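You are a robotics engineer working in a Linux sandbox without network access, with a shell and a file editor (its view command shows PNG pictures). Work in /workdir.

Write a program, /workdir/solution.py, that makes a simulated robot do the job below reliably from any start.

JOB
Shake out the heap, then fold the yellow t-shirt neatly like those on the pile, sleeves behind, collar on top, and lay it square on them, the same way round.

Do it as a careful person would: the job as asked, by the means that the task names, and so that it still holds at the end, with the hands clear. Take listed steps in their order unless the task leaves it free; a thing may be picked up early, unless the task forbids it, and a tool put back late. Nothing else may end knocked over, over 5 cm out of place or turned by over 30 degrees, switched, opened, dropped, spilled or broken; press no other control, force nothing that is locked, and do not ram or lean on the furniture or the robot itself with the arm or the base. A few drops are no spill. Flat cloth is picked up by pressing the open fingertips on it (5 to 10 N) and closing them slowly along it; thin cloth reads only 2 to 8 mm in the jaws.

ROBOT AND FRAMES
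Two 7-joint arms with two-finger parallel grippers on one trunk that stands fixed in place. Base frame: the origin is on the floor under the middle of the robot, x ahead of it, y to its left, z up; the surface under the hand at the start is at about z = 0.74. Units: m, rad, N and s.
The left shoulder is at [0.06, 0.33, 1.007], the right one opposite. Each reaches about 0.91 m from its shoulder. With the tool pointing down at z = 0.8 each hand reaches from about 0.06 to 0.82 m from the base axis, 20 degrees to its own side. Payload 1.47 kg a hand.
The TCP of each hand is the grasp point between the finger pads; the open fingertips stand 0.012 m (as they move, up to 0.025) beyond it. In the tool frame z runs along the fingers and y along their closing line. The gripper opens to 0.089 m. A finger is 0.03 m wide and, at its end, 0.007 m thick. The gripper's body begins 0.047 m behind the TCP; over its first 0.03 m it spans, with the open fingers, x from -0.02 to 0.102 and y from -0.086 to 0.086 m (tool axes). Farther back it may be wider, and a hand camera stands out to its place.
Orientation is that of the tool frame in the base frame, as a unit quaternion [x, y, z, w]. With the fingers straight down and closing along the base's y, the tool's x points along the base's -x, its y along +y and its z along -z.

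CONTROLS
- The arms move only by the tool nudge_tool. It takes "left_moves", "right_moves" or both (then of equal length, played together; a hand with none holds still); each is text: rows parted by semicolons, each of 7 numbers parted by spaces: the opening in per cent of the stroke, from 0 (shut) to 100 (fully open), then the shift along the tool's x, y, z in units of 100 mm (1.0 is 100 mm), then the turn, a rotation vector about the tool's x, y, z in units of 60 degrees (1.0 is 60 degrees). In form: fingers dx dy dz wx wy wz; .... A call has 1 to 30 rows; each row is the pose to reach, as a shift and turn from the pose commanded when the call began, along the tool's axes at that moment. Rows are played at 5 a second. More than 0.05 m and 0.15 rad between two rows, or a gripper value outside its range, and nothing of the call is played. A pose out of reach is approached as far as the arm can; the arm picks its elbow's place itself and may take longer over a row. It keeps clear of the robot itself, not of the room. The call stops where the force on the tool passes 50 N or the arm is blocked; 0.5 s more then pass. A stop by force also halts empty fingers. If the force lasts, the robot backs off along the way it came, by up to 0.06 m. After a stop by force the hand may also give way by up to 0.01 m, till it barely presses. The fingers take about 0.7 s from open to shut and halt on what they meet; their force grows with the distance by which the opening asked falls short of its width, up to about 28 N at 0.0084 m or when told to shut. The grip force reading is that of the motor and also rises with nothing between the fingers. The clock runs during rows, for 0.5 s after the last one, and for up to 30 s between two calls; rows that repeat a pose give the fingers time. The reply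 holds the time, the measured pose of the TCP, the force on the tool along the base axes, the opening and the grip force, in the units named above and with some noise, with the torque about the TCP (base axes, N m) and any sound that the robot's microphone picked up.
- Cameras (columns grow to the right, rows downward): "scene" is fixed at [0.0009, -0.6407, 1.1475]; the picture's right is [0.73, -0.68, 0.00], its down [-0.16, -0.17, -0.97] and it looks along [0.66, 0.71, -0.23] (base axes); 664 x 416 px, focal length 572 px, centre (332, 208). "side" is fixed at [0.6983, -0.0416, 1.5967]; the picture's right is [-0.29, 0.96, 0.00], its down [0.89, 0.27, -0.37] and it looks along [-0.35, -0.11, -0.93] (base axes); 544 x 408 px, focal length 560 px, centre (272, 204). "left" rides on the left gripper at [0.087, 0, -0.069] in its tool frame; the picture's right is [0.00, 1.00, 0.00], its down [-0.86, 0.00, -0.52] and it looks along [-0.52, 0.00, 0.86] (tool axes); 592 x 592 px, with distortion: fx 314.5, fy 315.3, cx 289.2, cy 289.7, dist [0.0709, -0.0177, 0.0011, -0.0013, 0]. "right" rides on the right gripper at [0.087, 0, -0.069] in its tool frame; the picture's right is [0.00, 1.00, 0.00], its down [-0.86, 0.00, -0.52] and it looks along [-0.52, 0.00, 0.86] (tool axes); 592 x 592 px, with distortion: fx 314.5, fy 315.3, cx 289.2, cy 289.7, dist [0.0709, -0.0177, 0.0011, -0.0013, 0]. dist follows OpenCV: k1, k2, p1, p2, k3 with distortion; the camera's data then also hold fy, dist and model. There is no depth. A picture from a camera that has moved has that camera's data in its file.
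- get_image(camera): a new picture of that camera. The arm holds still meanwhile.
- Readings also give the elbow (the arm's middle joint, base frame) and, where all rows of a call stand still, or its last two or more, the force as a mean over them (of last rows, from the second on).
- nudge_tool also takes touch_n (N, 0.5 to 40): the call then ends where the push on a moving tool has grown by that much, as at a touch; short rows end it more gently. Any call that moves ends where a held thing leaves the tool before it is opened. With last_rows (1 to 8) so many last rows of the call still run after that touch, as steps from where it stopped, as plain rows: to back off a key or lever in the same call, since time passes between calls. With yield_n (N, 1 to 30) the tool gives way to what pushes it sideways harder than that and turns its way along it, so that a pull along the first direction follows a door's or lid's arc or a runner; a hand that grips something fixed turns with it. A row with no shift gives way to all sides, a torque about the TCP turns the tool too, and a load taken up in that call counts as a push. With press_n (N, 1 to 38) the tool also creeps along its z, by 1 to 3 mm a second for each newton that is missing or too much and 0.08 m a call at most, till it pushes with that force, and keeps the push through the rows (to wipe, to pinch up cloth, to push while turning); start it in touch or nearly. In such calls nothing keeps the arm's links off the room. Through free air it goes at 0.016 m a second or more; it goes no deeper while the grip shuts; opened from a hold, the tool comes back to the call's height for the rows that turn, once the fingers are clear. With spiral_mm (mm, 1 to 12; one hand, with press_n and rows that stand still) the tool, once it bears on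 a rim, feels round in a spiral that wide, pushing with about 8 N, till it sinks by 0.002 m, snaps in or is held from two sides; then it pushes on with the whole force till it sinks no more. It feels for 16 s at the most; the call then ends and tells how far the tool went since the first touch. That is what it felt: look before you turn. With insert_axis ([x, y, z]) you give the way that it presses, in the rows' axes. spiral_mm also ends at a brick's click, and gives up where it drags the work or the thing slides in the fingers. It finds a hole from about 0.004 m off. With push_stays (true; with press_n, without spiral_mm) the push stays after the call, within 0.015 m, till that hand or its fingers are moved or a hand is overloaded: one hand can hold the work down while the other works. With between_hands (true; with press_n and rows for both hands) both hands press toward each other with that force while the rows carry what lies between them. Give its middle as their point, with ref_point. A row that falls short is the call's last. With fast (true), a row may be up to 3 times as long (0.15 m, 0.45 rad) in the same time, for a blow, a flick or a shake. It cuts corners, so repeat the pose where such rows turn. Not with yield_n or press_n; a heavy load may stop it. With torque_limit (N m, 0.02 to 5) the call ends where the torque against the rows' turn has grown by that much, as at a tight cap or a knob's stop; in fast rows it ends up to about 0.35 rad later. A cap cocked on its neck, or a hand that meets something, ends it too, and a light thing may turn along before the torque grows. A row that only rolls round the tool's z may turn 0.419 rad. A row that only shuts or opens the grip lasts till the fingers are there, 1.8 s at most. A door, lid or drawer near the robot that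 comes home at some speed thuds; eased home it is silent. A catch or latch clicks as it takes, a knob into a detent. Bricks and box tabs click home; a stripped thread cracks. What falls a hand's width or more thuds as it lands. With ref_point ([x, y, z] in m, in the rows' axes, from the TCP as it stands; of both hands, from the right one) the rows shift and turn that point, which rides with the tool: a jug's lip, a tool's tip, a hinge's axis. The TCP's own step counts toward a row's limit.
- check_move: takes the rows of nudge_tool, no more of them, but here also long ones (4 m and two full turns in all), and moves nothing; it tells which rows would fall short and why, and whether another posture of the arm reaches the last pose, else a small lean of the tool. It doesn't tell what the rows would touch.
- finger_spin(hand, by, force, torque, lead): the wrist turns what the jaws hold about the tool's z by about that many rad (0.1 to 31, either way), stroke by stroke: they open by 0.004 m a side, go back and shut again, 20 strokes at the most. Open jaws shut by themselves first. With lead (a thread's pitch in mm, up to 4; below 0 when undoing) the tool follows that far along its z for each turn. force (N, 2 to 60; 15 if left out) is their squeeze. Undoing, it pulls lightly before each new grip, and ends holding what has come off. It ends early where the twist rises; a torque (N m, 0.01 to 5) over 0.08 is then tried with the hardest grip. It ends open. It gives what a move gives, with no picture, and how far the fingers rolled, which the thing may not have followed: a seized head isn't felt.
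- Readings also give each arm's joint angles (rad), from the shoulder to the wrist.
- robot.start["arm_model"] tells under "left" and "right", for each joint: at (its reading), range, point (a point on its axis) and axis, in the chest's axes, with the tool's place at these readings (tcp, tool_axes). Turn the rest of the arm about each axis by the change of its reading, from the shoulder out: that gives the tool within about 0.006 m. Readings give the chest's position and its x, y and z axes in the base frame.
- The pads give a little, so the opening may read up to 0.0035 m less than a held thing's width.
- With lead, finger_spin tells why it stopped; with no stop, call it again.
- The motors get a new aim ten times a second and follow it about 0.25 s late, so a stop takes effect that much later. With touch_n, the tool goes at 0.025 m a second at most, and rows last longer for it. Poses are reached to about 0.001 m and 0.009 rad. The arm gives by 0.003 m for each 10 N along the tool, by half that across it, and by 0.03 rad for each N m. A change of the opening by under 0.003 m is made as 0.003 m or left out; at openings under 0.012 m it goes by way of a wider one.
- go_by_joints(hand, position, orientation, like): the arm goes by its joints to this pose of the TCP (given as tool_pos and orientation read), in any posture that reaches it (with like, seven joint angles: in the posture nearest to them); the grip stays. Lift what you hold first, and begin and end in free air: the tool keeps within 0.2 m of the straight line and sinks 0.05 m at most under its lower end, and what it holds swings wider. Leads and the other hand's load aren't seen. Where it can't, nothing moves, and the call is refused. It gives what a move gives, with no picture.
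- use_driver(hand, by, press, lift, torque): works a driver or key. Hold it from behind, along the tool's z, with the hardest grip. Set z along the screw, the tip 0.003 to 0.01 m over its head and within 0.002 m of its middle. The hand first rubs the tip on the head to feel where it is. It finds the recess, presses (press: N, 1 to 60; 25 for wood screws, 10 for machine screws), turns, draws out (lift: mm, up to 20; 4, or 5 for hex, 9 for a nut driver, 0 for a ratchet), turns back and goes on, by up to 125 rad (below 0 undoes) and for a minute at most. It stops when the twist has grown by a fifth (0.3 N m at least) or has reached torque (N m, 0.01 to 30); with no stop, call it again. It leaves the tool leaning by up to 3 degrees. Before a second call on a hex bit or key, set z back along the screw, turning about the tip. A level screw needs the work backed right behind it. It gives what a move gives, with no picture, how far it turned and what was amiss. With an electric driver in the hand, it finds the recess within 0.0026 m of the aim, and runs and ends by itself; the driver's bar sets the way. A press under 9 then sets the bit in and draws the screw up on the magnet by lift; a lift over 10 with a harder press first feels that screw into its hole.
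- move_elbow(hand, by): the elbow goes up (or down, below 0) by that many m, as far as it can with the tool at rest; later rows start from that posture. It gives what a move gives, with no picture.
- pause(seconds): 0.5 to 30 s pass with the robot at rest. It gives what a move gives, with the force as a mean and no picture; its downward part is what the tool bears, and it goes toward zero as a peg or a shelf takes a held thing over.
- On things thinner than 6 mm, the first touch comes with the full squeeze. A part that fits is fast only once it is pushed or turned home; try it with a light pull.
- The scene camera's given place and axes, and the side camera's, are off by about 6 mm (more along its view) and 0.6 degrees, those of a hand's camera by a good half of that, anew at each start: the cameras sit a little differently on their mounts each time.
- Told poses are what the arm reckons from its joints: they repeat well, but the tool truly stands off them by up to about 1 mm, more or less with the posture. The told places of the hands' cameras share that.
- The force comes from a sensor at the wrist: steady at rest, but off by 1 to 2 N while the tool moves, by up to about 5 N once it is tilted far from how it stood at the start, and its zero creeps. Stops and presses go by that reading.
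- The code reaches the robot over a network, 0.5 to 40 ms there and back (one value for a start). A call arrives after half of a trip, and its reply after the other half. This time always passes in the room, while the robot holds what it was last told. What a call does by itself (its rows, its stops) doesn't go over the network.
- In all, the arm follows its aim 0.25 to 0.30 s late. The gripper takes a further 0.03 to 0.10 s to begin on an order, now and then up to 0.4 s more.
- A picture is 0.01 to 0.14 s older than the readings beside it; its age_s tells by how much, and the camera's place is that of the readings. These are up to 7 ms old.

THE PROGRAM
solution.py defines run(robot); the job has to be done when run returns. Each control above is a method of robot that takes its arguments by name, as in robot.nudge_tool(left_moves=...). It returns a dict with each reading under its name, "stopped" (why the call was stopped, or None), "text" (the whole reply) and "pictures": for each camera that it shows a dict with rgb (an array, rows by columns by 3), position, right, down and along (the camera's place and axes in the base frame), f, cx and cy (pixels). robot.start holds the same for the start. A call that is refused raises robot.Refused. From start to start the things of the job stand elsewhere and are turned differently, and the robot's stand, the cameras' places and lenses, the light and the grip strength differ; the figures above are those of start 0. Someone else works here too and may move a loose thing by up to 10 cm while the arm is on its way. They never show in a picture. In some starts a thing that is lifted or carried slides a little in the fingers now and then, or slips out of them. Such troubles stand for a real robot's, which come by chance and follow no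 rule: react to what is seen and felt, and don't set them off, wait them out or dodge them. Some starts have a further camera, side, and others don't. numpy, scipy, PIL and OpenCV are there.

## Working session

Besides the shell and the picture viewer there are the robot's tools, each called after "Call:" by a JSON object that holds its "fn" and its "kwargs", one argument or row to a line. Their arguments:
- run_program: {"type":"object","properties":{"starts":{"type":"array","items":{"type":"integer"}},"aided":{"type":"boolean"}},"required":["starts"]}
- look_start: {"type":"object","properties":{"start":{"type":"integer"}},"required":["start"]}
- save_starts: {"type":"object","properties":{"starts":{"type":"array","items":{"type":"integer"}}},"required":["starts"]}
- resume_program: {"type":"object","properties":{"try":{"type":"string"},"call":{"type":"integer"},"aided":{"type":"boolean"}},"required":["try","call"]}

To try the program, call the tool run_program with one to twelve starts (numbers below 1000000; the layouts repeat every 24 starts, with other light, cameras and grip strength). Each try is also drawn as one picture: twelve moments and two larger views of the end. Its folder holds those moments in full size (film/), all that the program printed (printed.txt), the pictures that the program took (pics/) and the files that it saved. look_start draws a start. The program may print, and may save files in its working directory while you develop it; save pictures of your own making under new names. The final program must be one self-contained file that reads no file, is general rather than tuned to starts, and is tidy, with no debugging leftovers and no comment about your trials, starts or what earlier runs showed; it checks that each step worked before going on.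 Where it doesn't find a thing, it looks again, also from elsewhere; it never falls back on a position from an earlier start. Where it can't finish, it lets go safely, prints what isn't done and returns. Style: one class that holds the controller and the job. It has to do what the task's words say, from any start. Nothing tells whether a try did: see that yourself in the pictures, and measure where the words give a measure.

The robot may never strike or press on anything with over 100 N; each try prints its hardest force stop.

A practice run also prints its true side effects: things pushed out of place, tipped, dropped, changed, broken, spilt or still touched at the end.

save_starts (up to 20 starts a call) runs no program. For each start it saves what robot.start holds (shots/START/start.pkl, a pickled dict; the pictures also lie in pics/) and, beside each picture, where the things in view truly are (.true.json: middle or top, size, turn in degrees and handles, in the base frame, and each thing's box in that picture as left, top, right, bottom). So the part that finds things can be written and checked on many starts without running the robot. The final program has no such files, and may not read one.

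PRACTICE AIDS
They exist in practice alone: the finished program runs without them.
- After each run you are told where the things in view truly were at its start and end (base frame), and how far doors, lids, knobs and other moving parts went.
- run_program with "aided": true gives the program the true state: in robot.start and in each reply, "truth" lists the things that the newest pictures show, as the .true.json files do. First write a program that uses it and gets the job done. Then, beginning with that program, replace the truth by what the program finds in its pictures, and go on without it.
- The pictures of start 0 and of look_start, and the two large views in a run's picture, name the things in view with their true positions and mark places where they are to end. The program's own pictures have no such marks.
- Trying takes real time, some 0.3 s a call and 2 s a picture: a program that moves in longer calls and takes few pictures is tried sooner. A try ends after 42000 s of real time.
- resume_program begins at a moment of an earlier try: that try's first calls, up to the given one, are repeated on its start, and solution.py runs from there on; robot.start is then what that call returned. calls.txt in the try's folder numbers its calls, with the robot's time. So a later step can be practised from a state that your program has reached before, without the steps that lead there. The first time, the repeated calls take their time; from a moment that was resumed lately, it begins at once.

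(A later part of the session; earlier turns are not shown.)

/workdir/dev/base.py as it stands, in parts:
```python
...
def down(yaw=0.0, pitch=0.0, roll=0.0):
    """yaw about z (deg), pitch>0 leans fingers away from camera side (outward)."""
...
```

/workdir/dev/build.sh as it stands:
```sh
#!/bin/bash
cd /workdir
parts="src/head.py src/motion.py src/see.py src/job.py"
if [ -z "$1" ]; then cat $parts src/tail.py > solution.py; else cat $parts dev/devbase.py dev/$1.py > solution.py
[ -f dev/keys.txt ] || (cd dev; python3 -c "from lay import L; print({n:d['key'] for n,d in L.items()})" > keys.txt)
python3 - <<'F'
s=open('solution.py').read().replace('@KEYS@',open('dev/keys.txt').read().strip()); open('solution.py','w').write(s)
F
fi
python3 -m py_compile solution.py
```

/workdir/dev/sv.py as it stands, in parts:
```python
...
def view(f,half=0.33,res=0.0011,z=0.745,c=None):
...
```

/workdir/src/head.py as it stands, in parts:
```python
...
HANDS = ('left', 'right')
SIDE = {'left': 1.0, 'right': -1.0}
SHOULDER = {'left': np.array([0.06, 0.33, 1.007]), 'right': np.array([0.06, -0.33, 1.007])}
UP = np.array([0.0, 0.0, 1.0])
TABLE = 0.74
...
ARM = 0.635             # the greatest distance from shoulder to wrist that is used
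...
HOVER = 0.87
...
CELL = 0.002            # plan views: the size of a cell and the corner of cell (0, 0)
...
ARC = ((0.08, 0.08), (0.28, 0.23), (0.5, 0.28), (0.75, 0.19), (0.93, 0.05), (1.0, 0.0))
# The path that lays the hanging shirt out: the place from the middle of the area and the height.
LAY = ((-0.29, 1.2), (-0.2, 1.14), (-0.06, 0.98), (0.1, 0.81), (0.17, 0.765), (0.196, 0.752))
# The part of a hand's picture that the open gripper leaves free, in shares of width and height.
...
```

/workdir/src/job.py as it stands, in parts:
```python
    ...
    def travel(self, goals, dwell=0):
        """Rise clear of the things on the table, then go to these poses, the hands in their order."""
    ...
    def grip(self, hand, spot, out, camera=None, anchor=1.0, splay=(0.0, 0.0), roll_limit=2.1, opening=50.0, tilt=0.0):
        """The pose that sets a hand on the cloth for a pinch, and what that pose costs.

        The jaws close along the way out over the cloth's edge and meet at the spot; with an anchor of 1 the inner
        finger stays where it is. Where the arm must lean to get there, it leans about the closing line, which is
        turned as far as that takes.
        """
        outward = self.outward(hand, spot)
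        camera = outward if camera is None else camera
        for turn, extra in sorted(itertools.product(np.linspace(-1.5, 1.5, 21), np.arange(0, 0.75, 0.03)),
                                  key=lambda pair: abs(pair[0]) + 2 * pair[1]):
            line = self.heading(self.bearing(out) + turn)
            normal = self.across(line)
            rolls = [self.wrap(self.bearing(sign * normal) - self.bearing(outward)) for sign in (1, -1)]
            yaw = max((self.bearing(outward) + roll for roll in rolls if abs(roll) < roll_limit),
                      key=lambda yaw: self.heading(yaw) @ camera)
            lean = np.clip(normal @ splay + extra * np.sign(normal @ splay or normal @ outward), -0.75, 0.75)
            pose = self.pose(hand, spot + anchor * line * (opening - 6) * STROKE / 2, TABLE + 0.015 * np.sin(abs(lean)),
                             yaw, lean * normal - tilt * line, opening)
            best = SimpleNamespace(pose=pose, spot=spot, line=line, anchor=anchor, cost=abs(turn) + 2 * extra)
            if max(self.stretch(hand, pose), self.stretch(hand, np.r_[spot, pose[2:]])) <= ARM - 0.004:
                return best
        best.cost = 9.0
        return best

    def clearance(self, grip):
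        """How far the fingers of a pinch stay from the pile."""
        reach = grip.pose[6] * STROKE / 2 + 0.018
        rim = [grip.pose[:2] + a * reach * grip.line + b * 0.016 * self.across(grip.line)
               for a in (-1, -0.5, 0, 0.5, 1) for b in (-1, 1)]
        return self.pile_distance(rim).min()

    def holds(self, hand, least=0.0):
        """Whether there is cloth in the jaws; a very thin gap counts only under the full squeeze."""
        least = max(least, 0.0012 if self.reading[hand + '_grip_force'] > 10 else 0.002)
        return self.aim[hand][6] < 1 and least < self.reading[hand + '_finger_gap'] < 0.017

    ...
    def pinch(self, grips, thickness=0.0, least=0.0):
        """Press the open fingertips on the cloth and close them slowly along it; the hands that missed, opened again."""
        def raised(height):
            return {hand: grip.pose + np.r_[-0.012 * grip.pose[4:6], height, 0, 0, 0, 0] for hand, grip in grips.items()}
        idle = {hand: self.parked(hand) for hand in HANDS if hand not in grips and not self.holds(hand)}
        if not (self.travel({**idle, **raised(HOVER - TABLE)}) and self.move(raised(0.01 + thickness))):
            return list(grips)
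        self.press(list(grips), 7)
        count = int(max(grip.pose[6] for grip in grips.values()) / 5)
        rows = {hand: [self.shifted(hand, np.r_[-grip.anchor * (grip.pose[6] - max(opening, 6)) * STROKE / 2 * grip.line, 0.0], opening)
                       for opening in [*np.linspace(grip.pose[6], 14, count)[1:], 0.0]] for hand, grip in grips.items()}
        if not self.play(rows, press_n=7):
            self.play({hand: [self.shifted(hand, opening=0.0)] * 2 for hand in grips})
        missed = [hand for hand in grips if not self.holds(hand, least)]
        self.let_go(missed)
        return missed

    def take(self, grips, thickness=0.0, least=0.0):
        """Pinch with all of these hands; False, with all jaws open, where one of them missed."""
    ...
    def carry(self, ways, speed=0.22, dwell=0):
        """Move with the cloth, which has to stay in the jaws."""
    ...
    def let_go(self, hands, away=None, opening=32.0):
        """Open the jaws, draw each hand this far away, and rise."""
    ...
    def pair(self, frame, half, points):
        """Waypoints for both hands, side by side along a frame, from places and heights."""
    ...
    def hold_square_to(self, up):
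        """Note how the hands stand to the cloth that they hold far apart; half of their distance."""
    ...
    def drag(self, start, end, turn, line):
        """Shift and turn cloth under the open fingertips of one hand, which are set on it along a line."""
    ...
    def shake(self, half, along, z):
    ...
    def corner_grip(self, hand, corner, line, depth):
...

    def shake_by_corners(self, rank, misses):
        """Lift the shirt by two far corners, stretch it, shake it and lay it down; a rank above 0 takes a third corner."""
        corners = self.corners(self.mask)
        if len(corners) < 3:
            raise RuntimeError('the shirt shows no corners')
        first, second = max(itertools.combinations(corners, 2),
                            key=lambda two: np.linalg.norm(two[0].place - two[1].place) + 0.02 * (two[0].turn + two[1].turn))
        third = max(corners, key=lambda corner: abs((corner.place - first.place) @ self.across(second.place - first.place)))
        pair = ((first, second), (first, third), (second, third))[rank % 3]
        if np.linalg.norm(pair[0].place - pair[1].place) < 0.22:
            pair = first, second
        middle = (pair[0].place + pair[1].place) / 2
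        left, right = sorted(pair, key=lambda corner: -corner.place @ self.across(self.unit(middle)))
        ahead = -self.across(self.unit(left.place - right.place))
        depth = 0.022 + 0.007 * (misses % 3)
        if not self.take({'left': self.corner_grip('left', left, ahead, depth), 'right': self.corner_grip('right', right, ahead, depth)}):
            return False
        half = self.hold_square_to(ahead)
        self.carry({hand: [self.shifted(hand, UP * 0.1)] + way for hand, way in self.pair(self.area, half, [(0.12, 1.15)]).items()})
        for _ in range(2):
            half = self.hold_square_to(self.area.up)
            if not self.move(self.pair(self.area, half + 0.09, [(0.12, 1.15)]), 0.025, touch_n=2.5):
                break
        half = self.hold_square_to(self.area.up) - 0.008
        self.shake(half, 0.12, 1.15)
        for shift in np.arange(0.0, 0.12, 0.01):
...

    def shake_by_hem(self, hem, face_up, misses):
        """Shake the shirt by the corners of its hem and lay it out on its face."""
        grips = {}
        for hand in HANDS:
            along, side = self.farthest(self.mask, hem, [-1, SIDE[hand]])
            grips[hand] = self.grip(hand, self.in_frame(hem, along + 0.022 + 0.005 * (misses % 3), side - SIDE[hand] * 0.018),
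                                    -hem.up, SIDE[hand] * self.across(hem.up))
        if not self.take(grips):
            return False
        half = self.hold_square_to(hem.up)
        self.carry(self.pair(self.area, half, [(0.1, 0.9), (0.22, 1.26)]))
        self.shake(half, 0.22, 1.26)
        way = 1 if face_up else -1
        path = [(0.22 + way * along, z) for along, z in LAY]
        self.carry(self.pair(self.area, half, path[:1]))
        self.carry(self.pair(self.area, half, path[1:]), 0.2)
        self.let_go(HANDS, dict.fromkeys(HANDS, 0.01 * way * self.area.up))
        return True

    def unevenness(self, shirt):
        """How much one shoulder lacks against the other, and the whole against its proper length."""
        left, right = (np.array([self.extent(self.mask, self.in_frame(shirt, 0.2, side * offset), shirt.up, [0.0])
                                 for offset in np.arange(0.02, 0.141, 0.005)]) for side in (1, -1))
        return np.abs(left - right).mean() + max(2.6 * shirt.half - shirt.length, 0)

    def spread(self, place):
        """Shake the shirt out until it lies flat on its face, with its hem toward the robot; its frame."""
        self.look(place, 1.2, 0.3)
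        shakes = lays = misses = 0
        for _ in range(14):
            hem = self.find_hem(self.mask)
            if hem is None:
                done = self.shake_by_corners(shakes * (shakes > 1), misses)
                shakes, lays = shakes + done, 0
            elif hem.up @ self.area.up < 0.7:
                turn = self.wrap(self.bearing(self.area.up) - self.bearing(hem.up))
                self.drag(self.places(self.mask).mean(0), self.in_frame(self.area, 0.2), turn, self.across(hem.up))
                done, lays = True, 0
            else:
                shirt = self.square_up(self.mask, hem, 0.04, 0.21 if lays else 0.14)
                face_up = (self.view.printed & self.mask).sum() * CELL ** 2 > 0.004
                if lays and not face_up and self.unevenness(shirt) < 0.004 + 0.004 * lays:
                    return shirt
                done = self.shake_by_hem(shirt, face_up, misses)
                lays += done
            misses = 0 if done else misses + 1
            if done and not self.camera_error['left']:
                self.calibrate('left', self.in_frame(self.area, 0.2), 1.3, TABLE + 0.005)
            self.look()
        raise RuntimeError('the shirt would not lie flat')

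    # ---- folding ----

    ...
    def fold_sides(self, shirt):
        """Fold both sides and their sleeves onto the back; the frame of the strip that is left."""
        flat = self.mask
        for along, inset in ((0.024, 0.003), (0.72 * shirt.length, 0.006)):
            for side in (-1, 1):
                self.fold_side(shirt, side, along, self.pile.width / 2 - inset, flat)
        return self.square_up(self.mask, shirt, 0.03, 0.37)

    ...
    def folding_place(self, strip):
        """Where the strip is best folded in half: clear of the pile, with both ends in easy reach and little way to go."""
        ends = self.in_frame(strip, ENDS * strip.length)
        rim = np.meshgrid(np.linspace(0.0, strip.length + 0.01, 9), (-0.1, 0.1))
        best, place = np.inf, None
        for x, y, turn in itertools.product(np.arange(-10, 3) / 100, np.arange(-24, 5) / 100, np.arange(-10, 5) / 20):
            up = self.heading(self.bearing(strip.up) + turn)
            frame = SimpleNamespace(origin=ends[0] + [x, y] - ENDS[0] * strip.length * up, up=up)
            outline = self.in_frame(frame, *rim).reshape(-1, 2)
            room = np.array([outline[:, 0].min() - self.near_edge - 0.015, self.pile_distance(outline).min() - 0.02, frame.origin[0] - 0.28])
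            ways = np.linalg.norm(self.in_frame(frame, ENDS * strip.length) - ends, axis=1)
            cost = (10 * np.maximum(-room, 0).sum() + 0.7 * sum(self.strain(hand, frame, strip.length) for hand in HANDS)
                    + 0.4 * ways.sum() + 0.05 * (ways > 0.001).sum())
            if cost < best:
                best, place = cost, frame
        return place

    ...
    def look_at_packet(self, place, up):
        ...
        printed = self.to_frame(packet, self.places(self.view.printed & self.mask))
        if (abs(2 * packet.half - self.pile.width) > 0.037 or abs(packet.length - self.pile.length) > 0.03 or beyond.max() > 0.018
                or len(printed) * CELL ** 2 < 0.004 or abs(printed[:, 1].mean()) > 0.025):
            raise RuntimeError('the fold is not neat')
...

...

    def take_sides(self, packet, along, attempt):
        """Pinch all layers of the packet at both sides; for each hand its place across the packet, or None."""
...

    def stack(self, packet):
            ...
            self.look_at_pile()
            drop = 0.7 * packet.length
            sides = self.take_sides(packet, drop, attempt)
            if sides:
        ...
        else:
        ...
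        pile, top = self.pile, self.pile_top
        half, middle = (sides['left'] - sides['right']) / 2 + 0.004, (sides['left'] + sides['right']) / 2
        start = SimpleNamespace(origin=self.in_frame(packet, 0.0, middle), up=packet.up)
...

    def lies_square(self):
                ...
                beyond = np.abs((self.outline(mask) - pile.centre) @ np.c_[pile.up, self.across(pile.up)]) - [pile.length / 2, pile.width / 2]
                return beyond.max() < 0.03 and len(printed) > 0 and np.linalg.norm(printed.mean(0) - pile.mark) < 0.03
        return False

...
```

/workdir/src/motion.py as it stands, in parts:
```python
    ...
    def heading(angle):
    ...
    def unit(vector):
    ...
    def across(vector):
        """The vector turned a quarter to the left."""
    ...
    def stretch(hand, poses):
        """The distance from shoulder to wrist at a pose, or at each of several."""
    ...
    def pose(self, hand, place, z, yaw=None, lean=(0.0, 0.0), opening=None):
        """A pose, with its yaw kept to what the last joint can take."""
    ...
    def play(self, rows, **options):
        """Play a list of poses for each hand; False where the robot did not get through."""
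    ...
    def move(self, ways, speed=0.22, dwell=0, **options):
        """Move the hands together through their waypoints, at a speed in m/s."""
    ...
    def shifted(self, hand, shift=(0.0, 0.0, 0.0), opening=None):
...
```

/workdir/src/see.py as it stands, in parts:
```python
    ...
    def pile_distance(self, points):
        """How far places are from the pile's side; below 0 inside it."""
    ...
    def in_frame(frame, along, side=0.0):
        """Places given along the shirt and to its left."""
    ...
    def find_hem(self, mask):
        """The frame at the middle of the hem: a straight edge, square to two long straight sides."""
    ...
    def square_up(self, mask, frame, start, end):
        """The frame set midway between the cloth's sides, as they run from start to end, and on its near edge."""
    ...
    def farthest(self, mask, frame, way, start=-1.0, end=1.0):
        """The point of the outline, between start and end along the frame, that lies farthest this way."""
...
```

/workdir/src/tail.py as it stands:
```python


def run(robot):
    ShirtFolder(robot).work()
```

```bash
cd /workdir && cp src/job.py dev/job_022.py && python3 - <<'F'
s=open('src/job.py').read()
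def rep(a,b):
    global s
    assert s.count(a)==1,(s.count(a),a); s=s.replace(a,b)
def block(a,b,new):
    global s
    i=s.index(a); j=s.index(b,i); s=s[:i]+new+s[j:]

rep('''        finger stays where it is. Where the arm must lean to get there, it leans about the closing line, which is
        turned as far as that takes.
''','''        finger stays where it is. Where the arm must lean to get there, it leans about the closing line, which is
        turned as far as that takes; the camera is kept off the table.
''')
block("            best = SimpleNamespace(pose=pose, spot=spot","    def clearance(",'''            reachable = max(self.stretch(hand, pose), self.stretch(hand, np.r_[spot, pose[2:]])) <= ARM - 0.004
            if reachable and self.heading(yaw) @ pose[4:6] > -0.5:
                return SimpleNamespace(pose=pose, spot=spot, line=line, anchor=anchor, cost=abs(turn) + 2 * extra)
        return SimpleNamespace(pose=pose, spot=spot, line=line, anchor=anchor, cost=np.inf)

''')
rep("0.0012 if self.reading","0.0007 if self.reading")
rep('''        if not (self.travel({**idle, **raised(HOVER - TABLE)}) and self.move(raised(0.01 + thickness))):
            return list(grips)
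''','''        if not (all(np.isfinite(grip.cost) for grip in grips.values())
                and self.travel({**idle, **raised(HOVER - TABLE)}) and self.move(raised(0.01 + thickness))):
            return list(grips)
''')
rep("self.play({hand: [self.shifted(hand, opening=0.0)] * 2 for hand in grips})",
    "self.play({hand: [self.shifted(hand, UP * 0.1 * self.reading[hand + '_finger_gap'], 0.0)] * 2 for hand in grips})")
block("    def shake_by_corners(","        half = self.hold_square_to(ahead)",'''    def can_take(self, left, right):
        """Whether the hands reach these two places without crossing."""
        distances = [np.linalg.norm(place - SHOULDER[hand][:2]) for hand, place in zip(HANDS, (left, right))]
        return 0.24 < min(distances) and max(distances) < 0.85 and self.unit(left - right) @ self.across(self.area.up) > -0.35

    def corner_pairs(self, third_first):
        """Pairs of corners, the farthest apart first; or first a third corner with either of those two."""
        corners = self.corners(self.mask)
        pairs = sorted(itertools.combinations(corners, 2),
                       key=lambda two: -np.linalg.norm(two[0].place - two[1].place) - 0.02 * (two[0].turn + two[1].turn))
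        if third_first and pairs:
            first, second = pairs[0]
            third = max(corners, key=lambda corner: abs((corner.place - first.place) @ self.across(second.place - first.place)))
            pairs.sort(key=lambda two: {id(corner) for corner in two} not in ({id(first), id(third)}, {id(second), id(third)}))
        return [two for two in pairs if np.linalg.norm(two[0].place - two[1].place) > 0.18]

    def edge_pairs(self, shirt, edges):
        """Pairs of a spread shirt's corners, each given by the way in its frame in which it lies farthest."""
        return [[SimpleNamespace(place=self.in_frame(shirt, *self.farthest(self.mask, shirt, way)),
                                 out=self.unit(self.in_frame(shirt, *way) - shirt.origin)) for way in edge] for edge in edges]

    def shake_by_corners(self, pairs, misses):
        """Lift the shirt by the first of these pairs of corners that is in reach, stretch it, shake it and lay it down."""
        pairs = [sorted(two, key=lambda corner: -corner.place @ self.across(self.area.up)) for two in pairs]
        pairs = [two for pair in pairs for two in (pair, pair[::-1]) if self.can_take(two[0].place, two[1].place)]
        if not pairs:
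            self.drag(self.places(self.mask).mean(0), self.in_frame(self.area, 0.15), 0.0, self.area.up)
            return False
        left, right = pairs[misses // 2 % len(pairs)]
        ahead = -self.across(self.unit(left.place - right.place))
        depth = 0.022 + 0.007 * (misses % 3)
        grips = {hand: self.corner_grip(hand, corner, ahead, depth) for hand, corner in zip(HANDS, (left, right))}
        if not self.take(grips, least=0.0026):
            return False
''')
block("    def shake_by_hem(","    def unevenness(",'''    def hem_spots(self, shirt, face_up, depth):
        """For each hand its place in a corner of the hem, such that the shirt is then laid on its face."""
        spots = {}
        for hand in HANDS:
            side = -SIDE[hand] if face_up else SIDE[hand]
            spots[hand] = self.in_frame(shirt, *self.farthest(self.mask, shirt, [-1, side]) + [depth, -side * 0.018])
        return spots

    def shake_by_hem(self, shirt, spots):
        """Shake the shirt by the corners of its hem and lay it out, the collar away from the robot."""
        aside = self.across(shirt.up) * np.sign(self.across(shirt.up) @ (spots['left'] - spots['right']))
        if not self.take({hand: self.grip(hand, spots[hand], -shirt.up, SIDE[hand] * aside) for hand in HANDS}):
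            return False
        half = self.hold_square_to(-self.across(aside))
        self.carry(self.pair(self.area, half, [(0.1, 0.9), (0.22, 1.26)]))
        self.shake(half, 0.22, 1.26)
        self.carry(self.pair(self.area, half, LAY[:1]))
        self.carry(self.pair(self.area, half, LAY[1:]), 0.2)
        self.let_go(HANDS, dict.fromkeys(HANDS, -0.01 * self.area.up))
        return True

''')
block("        shakes = lays = misses = 0","            misses = 0 if done",'''        shakes = lays = misses = 0
        for _ in range(14):
            hem = self.find_hem(self.mask)
            if hem is None or misses > 3:
                pairs = self.corner_pairs(shakes > 1 and shakes % 2 == 0)
            else:
                shirt = self.square_up(self.mask, hem, 0.04, 0.21 if lays else 0.14)
                face_up = (self.view.printed & self.mask).sum() * CELL ** 2 > 0.004
                spots = self.hem_spots(shirt, face_up, 0.022 + 0.005 * (misses % 3))
                if not self.can_take(*spots.values()):
                    pairs = self.edge_pairs(shirt, [((-1, side), (0.4, side)) for side in (1, -1)]) + self.corner_pairs(True)
                elif lays > 3 or (lays and shirt.half < 0.352 * shirt.length):
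                    pairs = self.edge_pairs(shirt, [((0.6, 1), (0.6, -1)), ((1, 0.6), (1, -0.6))]) + self.corner_pairs(False)
                elif lays and not face_up and self.unevenness(shirt) < 0.005 + 0.004 * lays:
                    return shirt
                else:
                    pairs = None
            if pairs is None:
                done = self.shake_by_hem(shirt, spots)
                lays += done
            else:
                done = self.shake_by_corners(pairs, misses)
                shakes, lays = shakes + done, 0
''')
rep("((0.024, 0.003), (0.72 * shirt.length, 0.006))","((0.024, 0.008), (0.72 * shirt.length, 0.009))")
rep("self.near_edge - 0.015, self.pile_distance(outline)","self.near_edge - 0.03, self.pile_distance(outline)")
rep("self.pile.width) > 0.037 or abs(packet.length - self.pile.length) > 0.03 or beyond.max() > 0.018","self.pile.width) > 0.042 or abs(packet.length - self.pile.length) > 0.035 or beyond.max() > 0.022")
rep("abs(printed[:, 1].mean()) > 0.025","abs(printed[:, 1].mean()) > 0.03")
rep("            drop = 0.7 * packet.length\n","            drop = self.carrying_share() * packet.length\n")
rep("    def take_sides(",'''    def carrying_share(self):
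        """How far from its fold the packet is taken, as a share of its length: less where the pile is far off."""
        pile = self.pile
        for share in (0.7, 0.66, 0.62):
            places = {hand: pile.centre + (share - 0.5) * pile.length * pile.up + SIDE[hand] * 0.07 * self.across(pile.up) for hand in HANDS}
            if all(np.linalg.norm(place - SHOULDER[hand][:2]) < 0.87 for hand, place in places.items()):
                return share
        return 0.57

    def take_sides(''')
rep("(sides['left'] - sides['right']) / 2 + 0.004,","(sides['left'] - sides['right']) / 2 + 0.01,")
rep("return beyond.max() < 0.03 and len(printed) > 0 and np.linalg.norm(printed.mean(0) - pile.mark) < 0.03","return beyond.max() < 0.037 and len(printed) > 0 and np.linalg.norm(printed.mean(0) - pile.mark) < 0.035")
open('src/job.py','w').write(s)
h=open('src/head.py').read()
h=h.replace('''# The path that lays the hanging shirt out: the place from the middle of the area and the height.
LAY = ((-0.29, 1.2), (-0.2, 1.14), (-0.06, 0.98), (0.1, 0.81), (0.17, 0.765), (0.196, 0.752))''','''# The path that lays the hanging shirt out: the place along the working area and the height.
LAY = ((0.51, 1.2), (0.42, 1.14), (0.28, 0.98), (0.12, 0.81), (0.05, 0.765), (0.024, 0.752))''')
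open('src/head.py','w').write(h)
F
grep -n "0.352" src/job.py; grep -h "print: lay" runs/02[12]_*/log.txt | sed 's/np.float64//g' | grep -o "half=([0-9.]*), length=([0-9.]*)" | tr -d 'a-z=(),' | awk '{printf "%.3f(%.3f) ", $1/$2, $2}'; echo; bash dev/build.sh e14; cd dev;  OMP_NUM_THREADS=1 python3 fake.py | grep -v "DRAG.* -\?[23]\.[0-9]*$" | tr -d '\n' | sed 's/  print: sgrip//g; s/  print://g; s/ spot \[[^]]*\]//g; s/\([0-9]\+ t=\)/\n\1/g; s/area (array//g; s/\[[0-9, ]*\]//'
```

```text
346:                elif lays > 3 or (lays and shirt.half < 0.352 * shirt.length):
0.566(0.287) 0.379(0.431) 0.553(0.294) 0.372(0.439) 0.559(0.289) 0.377(0.430) 0.577(0.287) 0.374(0.445) 0.549(0.297) 0.372(0.440) 0.511(0.320) 0.372(0.441) 0.564(0.287) 0.374(0.435) 0.577(0.284) 0.385(0.429) 0.387(0.428) 0.549(0.296) 0.376(0.435) 0.567(0.290) 0.378(0.435) 0.558(0.291) 0.374(0.435) 0.562(0.291) 0.376(0.438) 0.375(0.433) 0.379(0.431) 0.372(0.439) 0.372(0.437) 0.377(0.431) 0.373(0.433) 0.374(0.434) 0.377(0.435) 0.379(0.430) 0.374(0.445) 0.316(0.437) 0.323(0.435) 0.328(0.437) 0.344(0.435) 0.351(0.432) 0.366(0.437) 0.377(0.431) 0.363(0.445) 0.370(0.439) 0.379(0.429) 

0 t=250 calls=132 clear=0.020  ([0.33, 0.06]), 0) left 0 lean -0.24 turn 0.45 dist 0.71  right 0 lean 0.38 turn -0.60 dist 0.76 
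1 t=260 calls=141 clear=0.014 [108, 109, 110, 132] ([0.31, 0.24]), 0) DRAG [0.66 0.24] [0.65 0.17] -0.3 left 0 lean -0.15 turn 0.45 dist 0.67  right 0 lean 0.36 turn -0.15 dist 0.75 inward
2 t=257 calls=139 clear=0.021 [] ([0.32, 0.46]), -23) DRAG [0.65 0.33] [0.63 0.29] -0.15 left 0 lean -0.10 turn 0.00 dist 0.65  right 0 lean 0.45 turn 0.00 dist 0.79 inward
3 t=253 calls=137 clear=0.006 [104, 105, 106, 128] ([0.33, 0.23]), 0) DRAG [0.68 0.23] [0.67 0.16] -0.3 left 0 lean -0.22 turn 0.75 dist 0.70  right 0 lean 0.45 turn -0.15 dist 0.77 inward
4 t=252 calls=137 clear=0.013 [104, 105, 106, 128] ([0.32, 0.18]), 0) DRAG [0.67 0.18] [0.66 0.12] -0.25 left 0 lean -0.23 turn 0.60 dist 0.69  right 0 lean 0.36 turn -0.15 dist 0.74 inward
5 t=247 calls=132 clear=0.017 [99, 100, 101, 123] ([0.31, 0.22]), -11) left 0 lean -0.16 turn 0.30 dist 0.67  right 0 lean 0.32 turn -0.30 dist 0.75 inward
6 t=253 calls=137 clear=0.011 [104, 105, 106, 128] ([0.32, 0.21]), 0) DRAG [0.67 0.21] [0.66 0.14] -0.3 left 0 lean -0.23 turn 0.60 dist 0.69  right 0 lean 0.33 turn -0.15 dist 0.74 inward
7 t=257 calls=139 clear=0.012 [106, 107, 108, 130] ([0.32, 0.11]), 0) DRAG [0.67 0.12] [0.67 0.08] -0.15 left 0 lean -0.20 turn 0.60 dist 0.70  right 0 lean 0.32 turn -0.30 dist 0.74 inward
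8 t=275 calls=150 clear=0.018 [117, 141, 143] ([0.35, 0.54]), -20) DRAG [0.43 0.51] [0.42 0.42] 0.36 DRAG [0.68 0.43] [0.65 0.3 ] -0.51 left 0 lean -0.07 turn -0.75 dist 0.67  right 0 lean 0.66 turn 0.00 dist 0.82 inward
9 t=264 calls=143 clear=0.020 [134] ([0.32, 0.1 ]), 0) DRAG [0.67 0.1 ] [0.67 0.08] -0.1 left 0 lean -0.24 turn 0.45 dist 0.70  right 0 lean 0.37 turn -0.30 dist 0.74 
10 t=259 calls=140 clear=0.019 [131] ([0.32, 0.45]), -11) DRAG [0.66 0.38] [0.61 0.26] -0.5 left 0 lean -0.10 turn 0.00 dist 0.63  right 0 lean 0.30 turn 0.00 dist 0.75 inward
11 t=260 calls=141 clear=0.011 [108, 109, 110, 132] ([0.32, 0.17]), 0) DRAG [0.67 0.17] [0.67 0.12] -0.2 left 0 lean -0.20 turn 0.60 dist 0.69  right 0 lean 0.35 turn -0.30 dist 0.75 inward
12 t=254 calls=134 clear=0.020 [125] ([ 0.33, -0.05]), 0) left 0 lean -0.42 turn 0.45 dist 0.75  right 0 lean 0.24 turn -0.45 dist 0.71 
13 t=282 calls=154 clear=0.020 [145] ([0.36, 0.03]), 0) DRAG [0.45 0.03] [0.43 0.  ] 0.11 DRAG [0.68 0.03] [0.69 0.  ] -0.11 left 0 lean -0.36 turn 0.45 dist 0.74  right 0 lean 0.29 turn -0.60 dist 0.74 
14 t=253 calls=137 clear=0.012 [104, 105, 106, 128] ([0.33, 0.18]), 0) DRAG [0.68 0.18] [0.67 0.12] -0.25 left 0 lean -0.23 turn 0.60 dist 0.70  right 0 lean 0.39 turn -0.15 dist 0.75 inward
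15 t=250 calls=132 clear=0.020 [123] ([0.32, 0.07]), 0) left 0 lean -0.25 turn 0.30 dist 0.70  right 0 lean 0.39 turn -0.45 dist 0.75 
16 t=278 calls=152 clear=0.008 [119, 120, 121, 143] ([0.37, 0.14]), 0) DRAG [0.46 0.14] [0.42 0.14] -0.0 DRAG [0.68 0.14] [0.68 0.09] -0.2 left 0 lean -0.29 turn 0.60 dist 0.71  right 0 lean 0.35 turn -0.30 dist 0.75 inward
17 t=264 calls=143 clear=0.018 [134] ([0.32, 0.1 ]), 0) DRAG [0.67 0.1 ] [0.67 0.08] -0.1 left 0 lean -0.24 turn 0.45 dist 0.70  right 0 lean 0.30 turn -0.45 dist 0.74 
18 t=253 calls=137 clear=0.010 [104, 105, 106, 128] ([0.32, 0.16]), 0) DRAG [0.67 0.17] [0.67 0.11] -0.2 left 0 lean -0.20 turn 0.60 dist 0.70  right 0 lean 0.42 turn -0.15 dist 0.75 inward
19 t=282 calls=153 clear=0.018 [144] ([0.36, 0.2 ]), 0) DRAG [0.45 0.2 ] [0.44 0.15] 0.18 DRAG [0.69 0.2 ] [0.7  0.12] -0.28 left 0 lean -0.29 turn 0.60 dist 0.72  right 0 lean 0.43 turn -0.75 dist 0.79 
20 t=252 calls=134 clear=0.019 [125] ([0.32, 0.09]), 0) left 0 lean -0.19 turn 0.30 dist 0.69  right 0 lean 0.35 turn -0.60 dist 0.76 
21 t=257 calls=139 clear=0.011 [106, 107, 108, 130] ([0.32, 0.12]), 0) DRAG [0.67 0.12] [0.67 0.08] -0.15 left 0 lean -0.30 turn 0.45 dist 0.70  right 0 lean 0.32 turn -0.30 dist 0.74 inward
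22 t=244 calls=130 clear=0.019 [121] ([0.32, 0.14]), -6) left 0 lean -0.21 turn 0.45 dist 0.69  right 0 lean 0.36 turn -0.45 dist 0.76 
23 t=250 calls=132 clear=0.018 [123] ([0.32, 0.05]), 0) left 0 lean -0.28 turn 0.30 dist 0.70  right 0 lean 0.36 turn -0.45 dist 0.74 
```

```bash
cd /workdir; ls; ls src dev runs; wc -l src/*.py; cat dev/build.sh
```

```text
__pycache__
dev
log.txt
pics
runs
shots
solution.py
src
start0
v
dev:
base.py
build.sh
devbase.py
e1.py
e10.py
e11.py
e12.py
e13.py
e14.py
e2.py
e3.py
e4.py
e5.py
e6.py
e7.py
e8.py
e9.py
f1.py
f2.py
f3.py
f4.py
fake.py
g1.py
hang.py
hang2.py
job_021.py
job_022.py
job_flip.py
job_hump.py
job_mirror.py
job_old.py
keys.txt
kin.py
lay.py
log.txt
mock.py
mont.py
o1.py
off.py
p1.py
p2.py
p3.py
pl.py
pt.py
q1.py
q2.py
q3.py
q4.py
see_flip.py
seq.py
st.py
st2.py
sv.py
t1.py
t2.py
t3.py
vis.py
z1.py
z2.py

runs:
003_start0
004_start0
005_start0
005_start11
005_start7
006_start0
006_start1
006_start10
006_start12
006_start4
006_start8
007_start0
008_start0
008_start1
008_start10
008_start12
008_start4
008_start8
009_start0
009_start1
009_start12
009_start13
009_start14
009_start16
009_start2
009_start20
009_start3
009_start5
009_start8
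009_start9
010_start0
010_start1
010_start10
010_start12
010_start13
010_start14
010_start2
010_start3
010_start4
010_start5
010_start8
010_start9
011_start0
011_start12
011_start4
011_start8
012_start0
012_start1
012_start10
012_start12
012_start13
012_start14
012_start2
012_start3
012_start4
012_start5
012_start8
012_start9
013_start0
013_start1
013_start10
013_start12
013_start13
013_start14
013_start2
013_start3
013_start4
013_start5
013_start8
013_start9
014_start0
014_start12
014_start5
014_start8
015_start24
015_start25
015_start26
015_start27
015_start29
015_start32
015_start34
015_start36
015_start37
015_start38
015_start43
015_start44
016_start48
016_start49
016_start50
016_start51
016_start53
016_start56
016_start58
016_start60
016_start61
016_start62
016_start67
016_start68
017_start72
017_start73
017_start74
017_start75
017_start77
017_start80
017_start82
017_start84
017_start85
017_start86
017_start91
017_start92
018_start101
018_start104
018_start106
018_start108
018_start109
018_start110
018_start115
018_start116
018_start96
018_start97
018_start98
018_start99
019_start96
020_start97
021_start120
021_start121
021_start122
021_start123
021_start125
021_start128
021_start130
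021_start132
021_start133
021_start134
021_start139
021_start140
022_start146
022_start147
022_start148
022_start150
022_start151
022_start152
022_start154
022_start156
022_start159
022_start160
022_start163
022_start166

src:
head.py
job.py
motion.py
see.py
tail.py
   59 src/head.py
  633 src/job.py
  158 src/motion.py
  219 src/see.py
    4 src/tail.py
 1073 total
#!/bin/bash
cd /workdir
parts="src/head.py src/motion.py src/see.py src/job.py"
if [ -z "$1" ]; then cat $parts src/tail.py > solution.py; else cat $parts dev/devbase.py dev/$1.py > solution.py
[ -f dev/keys.txt ] || (cd dev; python3 -c "from lay import L; print({n:d['key'] for n,d in L.items()})" > keys.txt)
python3 - <<'F'
s=open('solution.py').read().replace('@KEYS@',open('dev/keys.txt').read().strip()); open('solution.py','w').write(s)
F
fi
python3 -m py_compile solution.py
```

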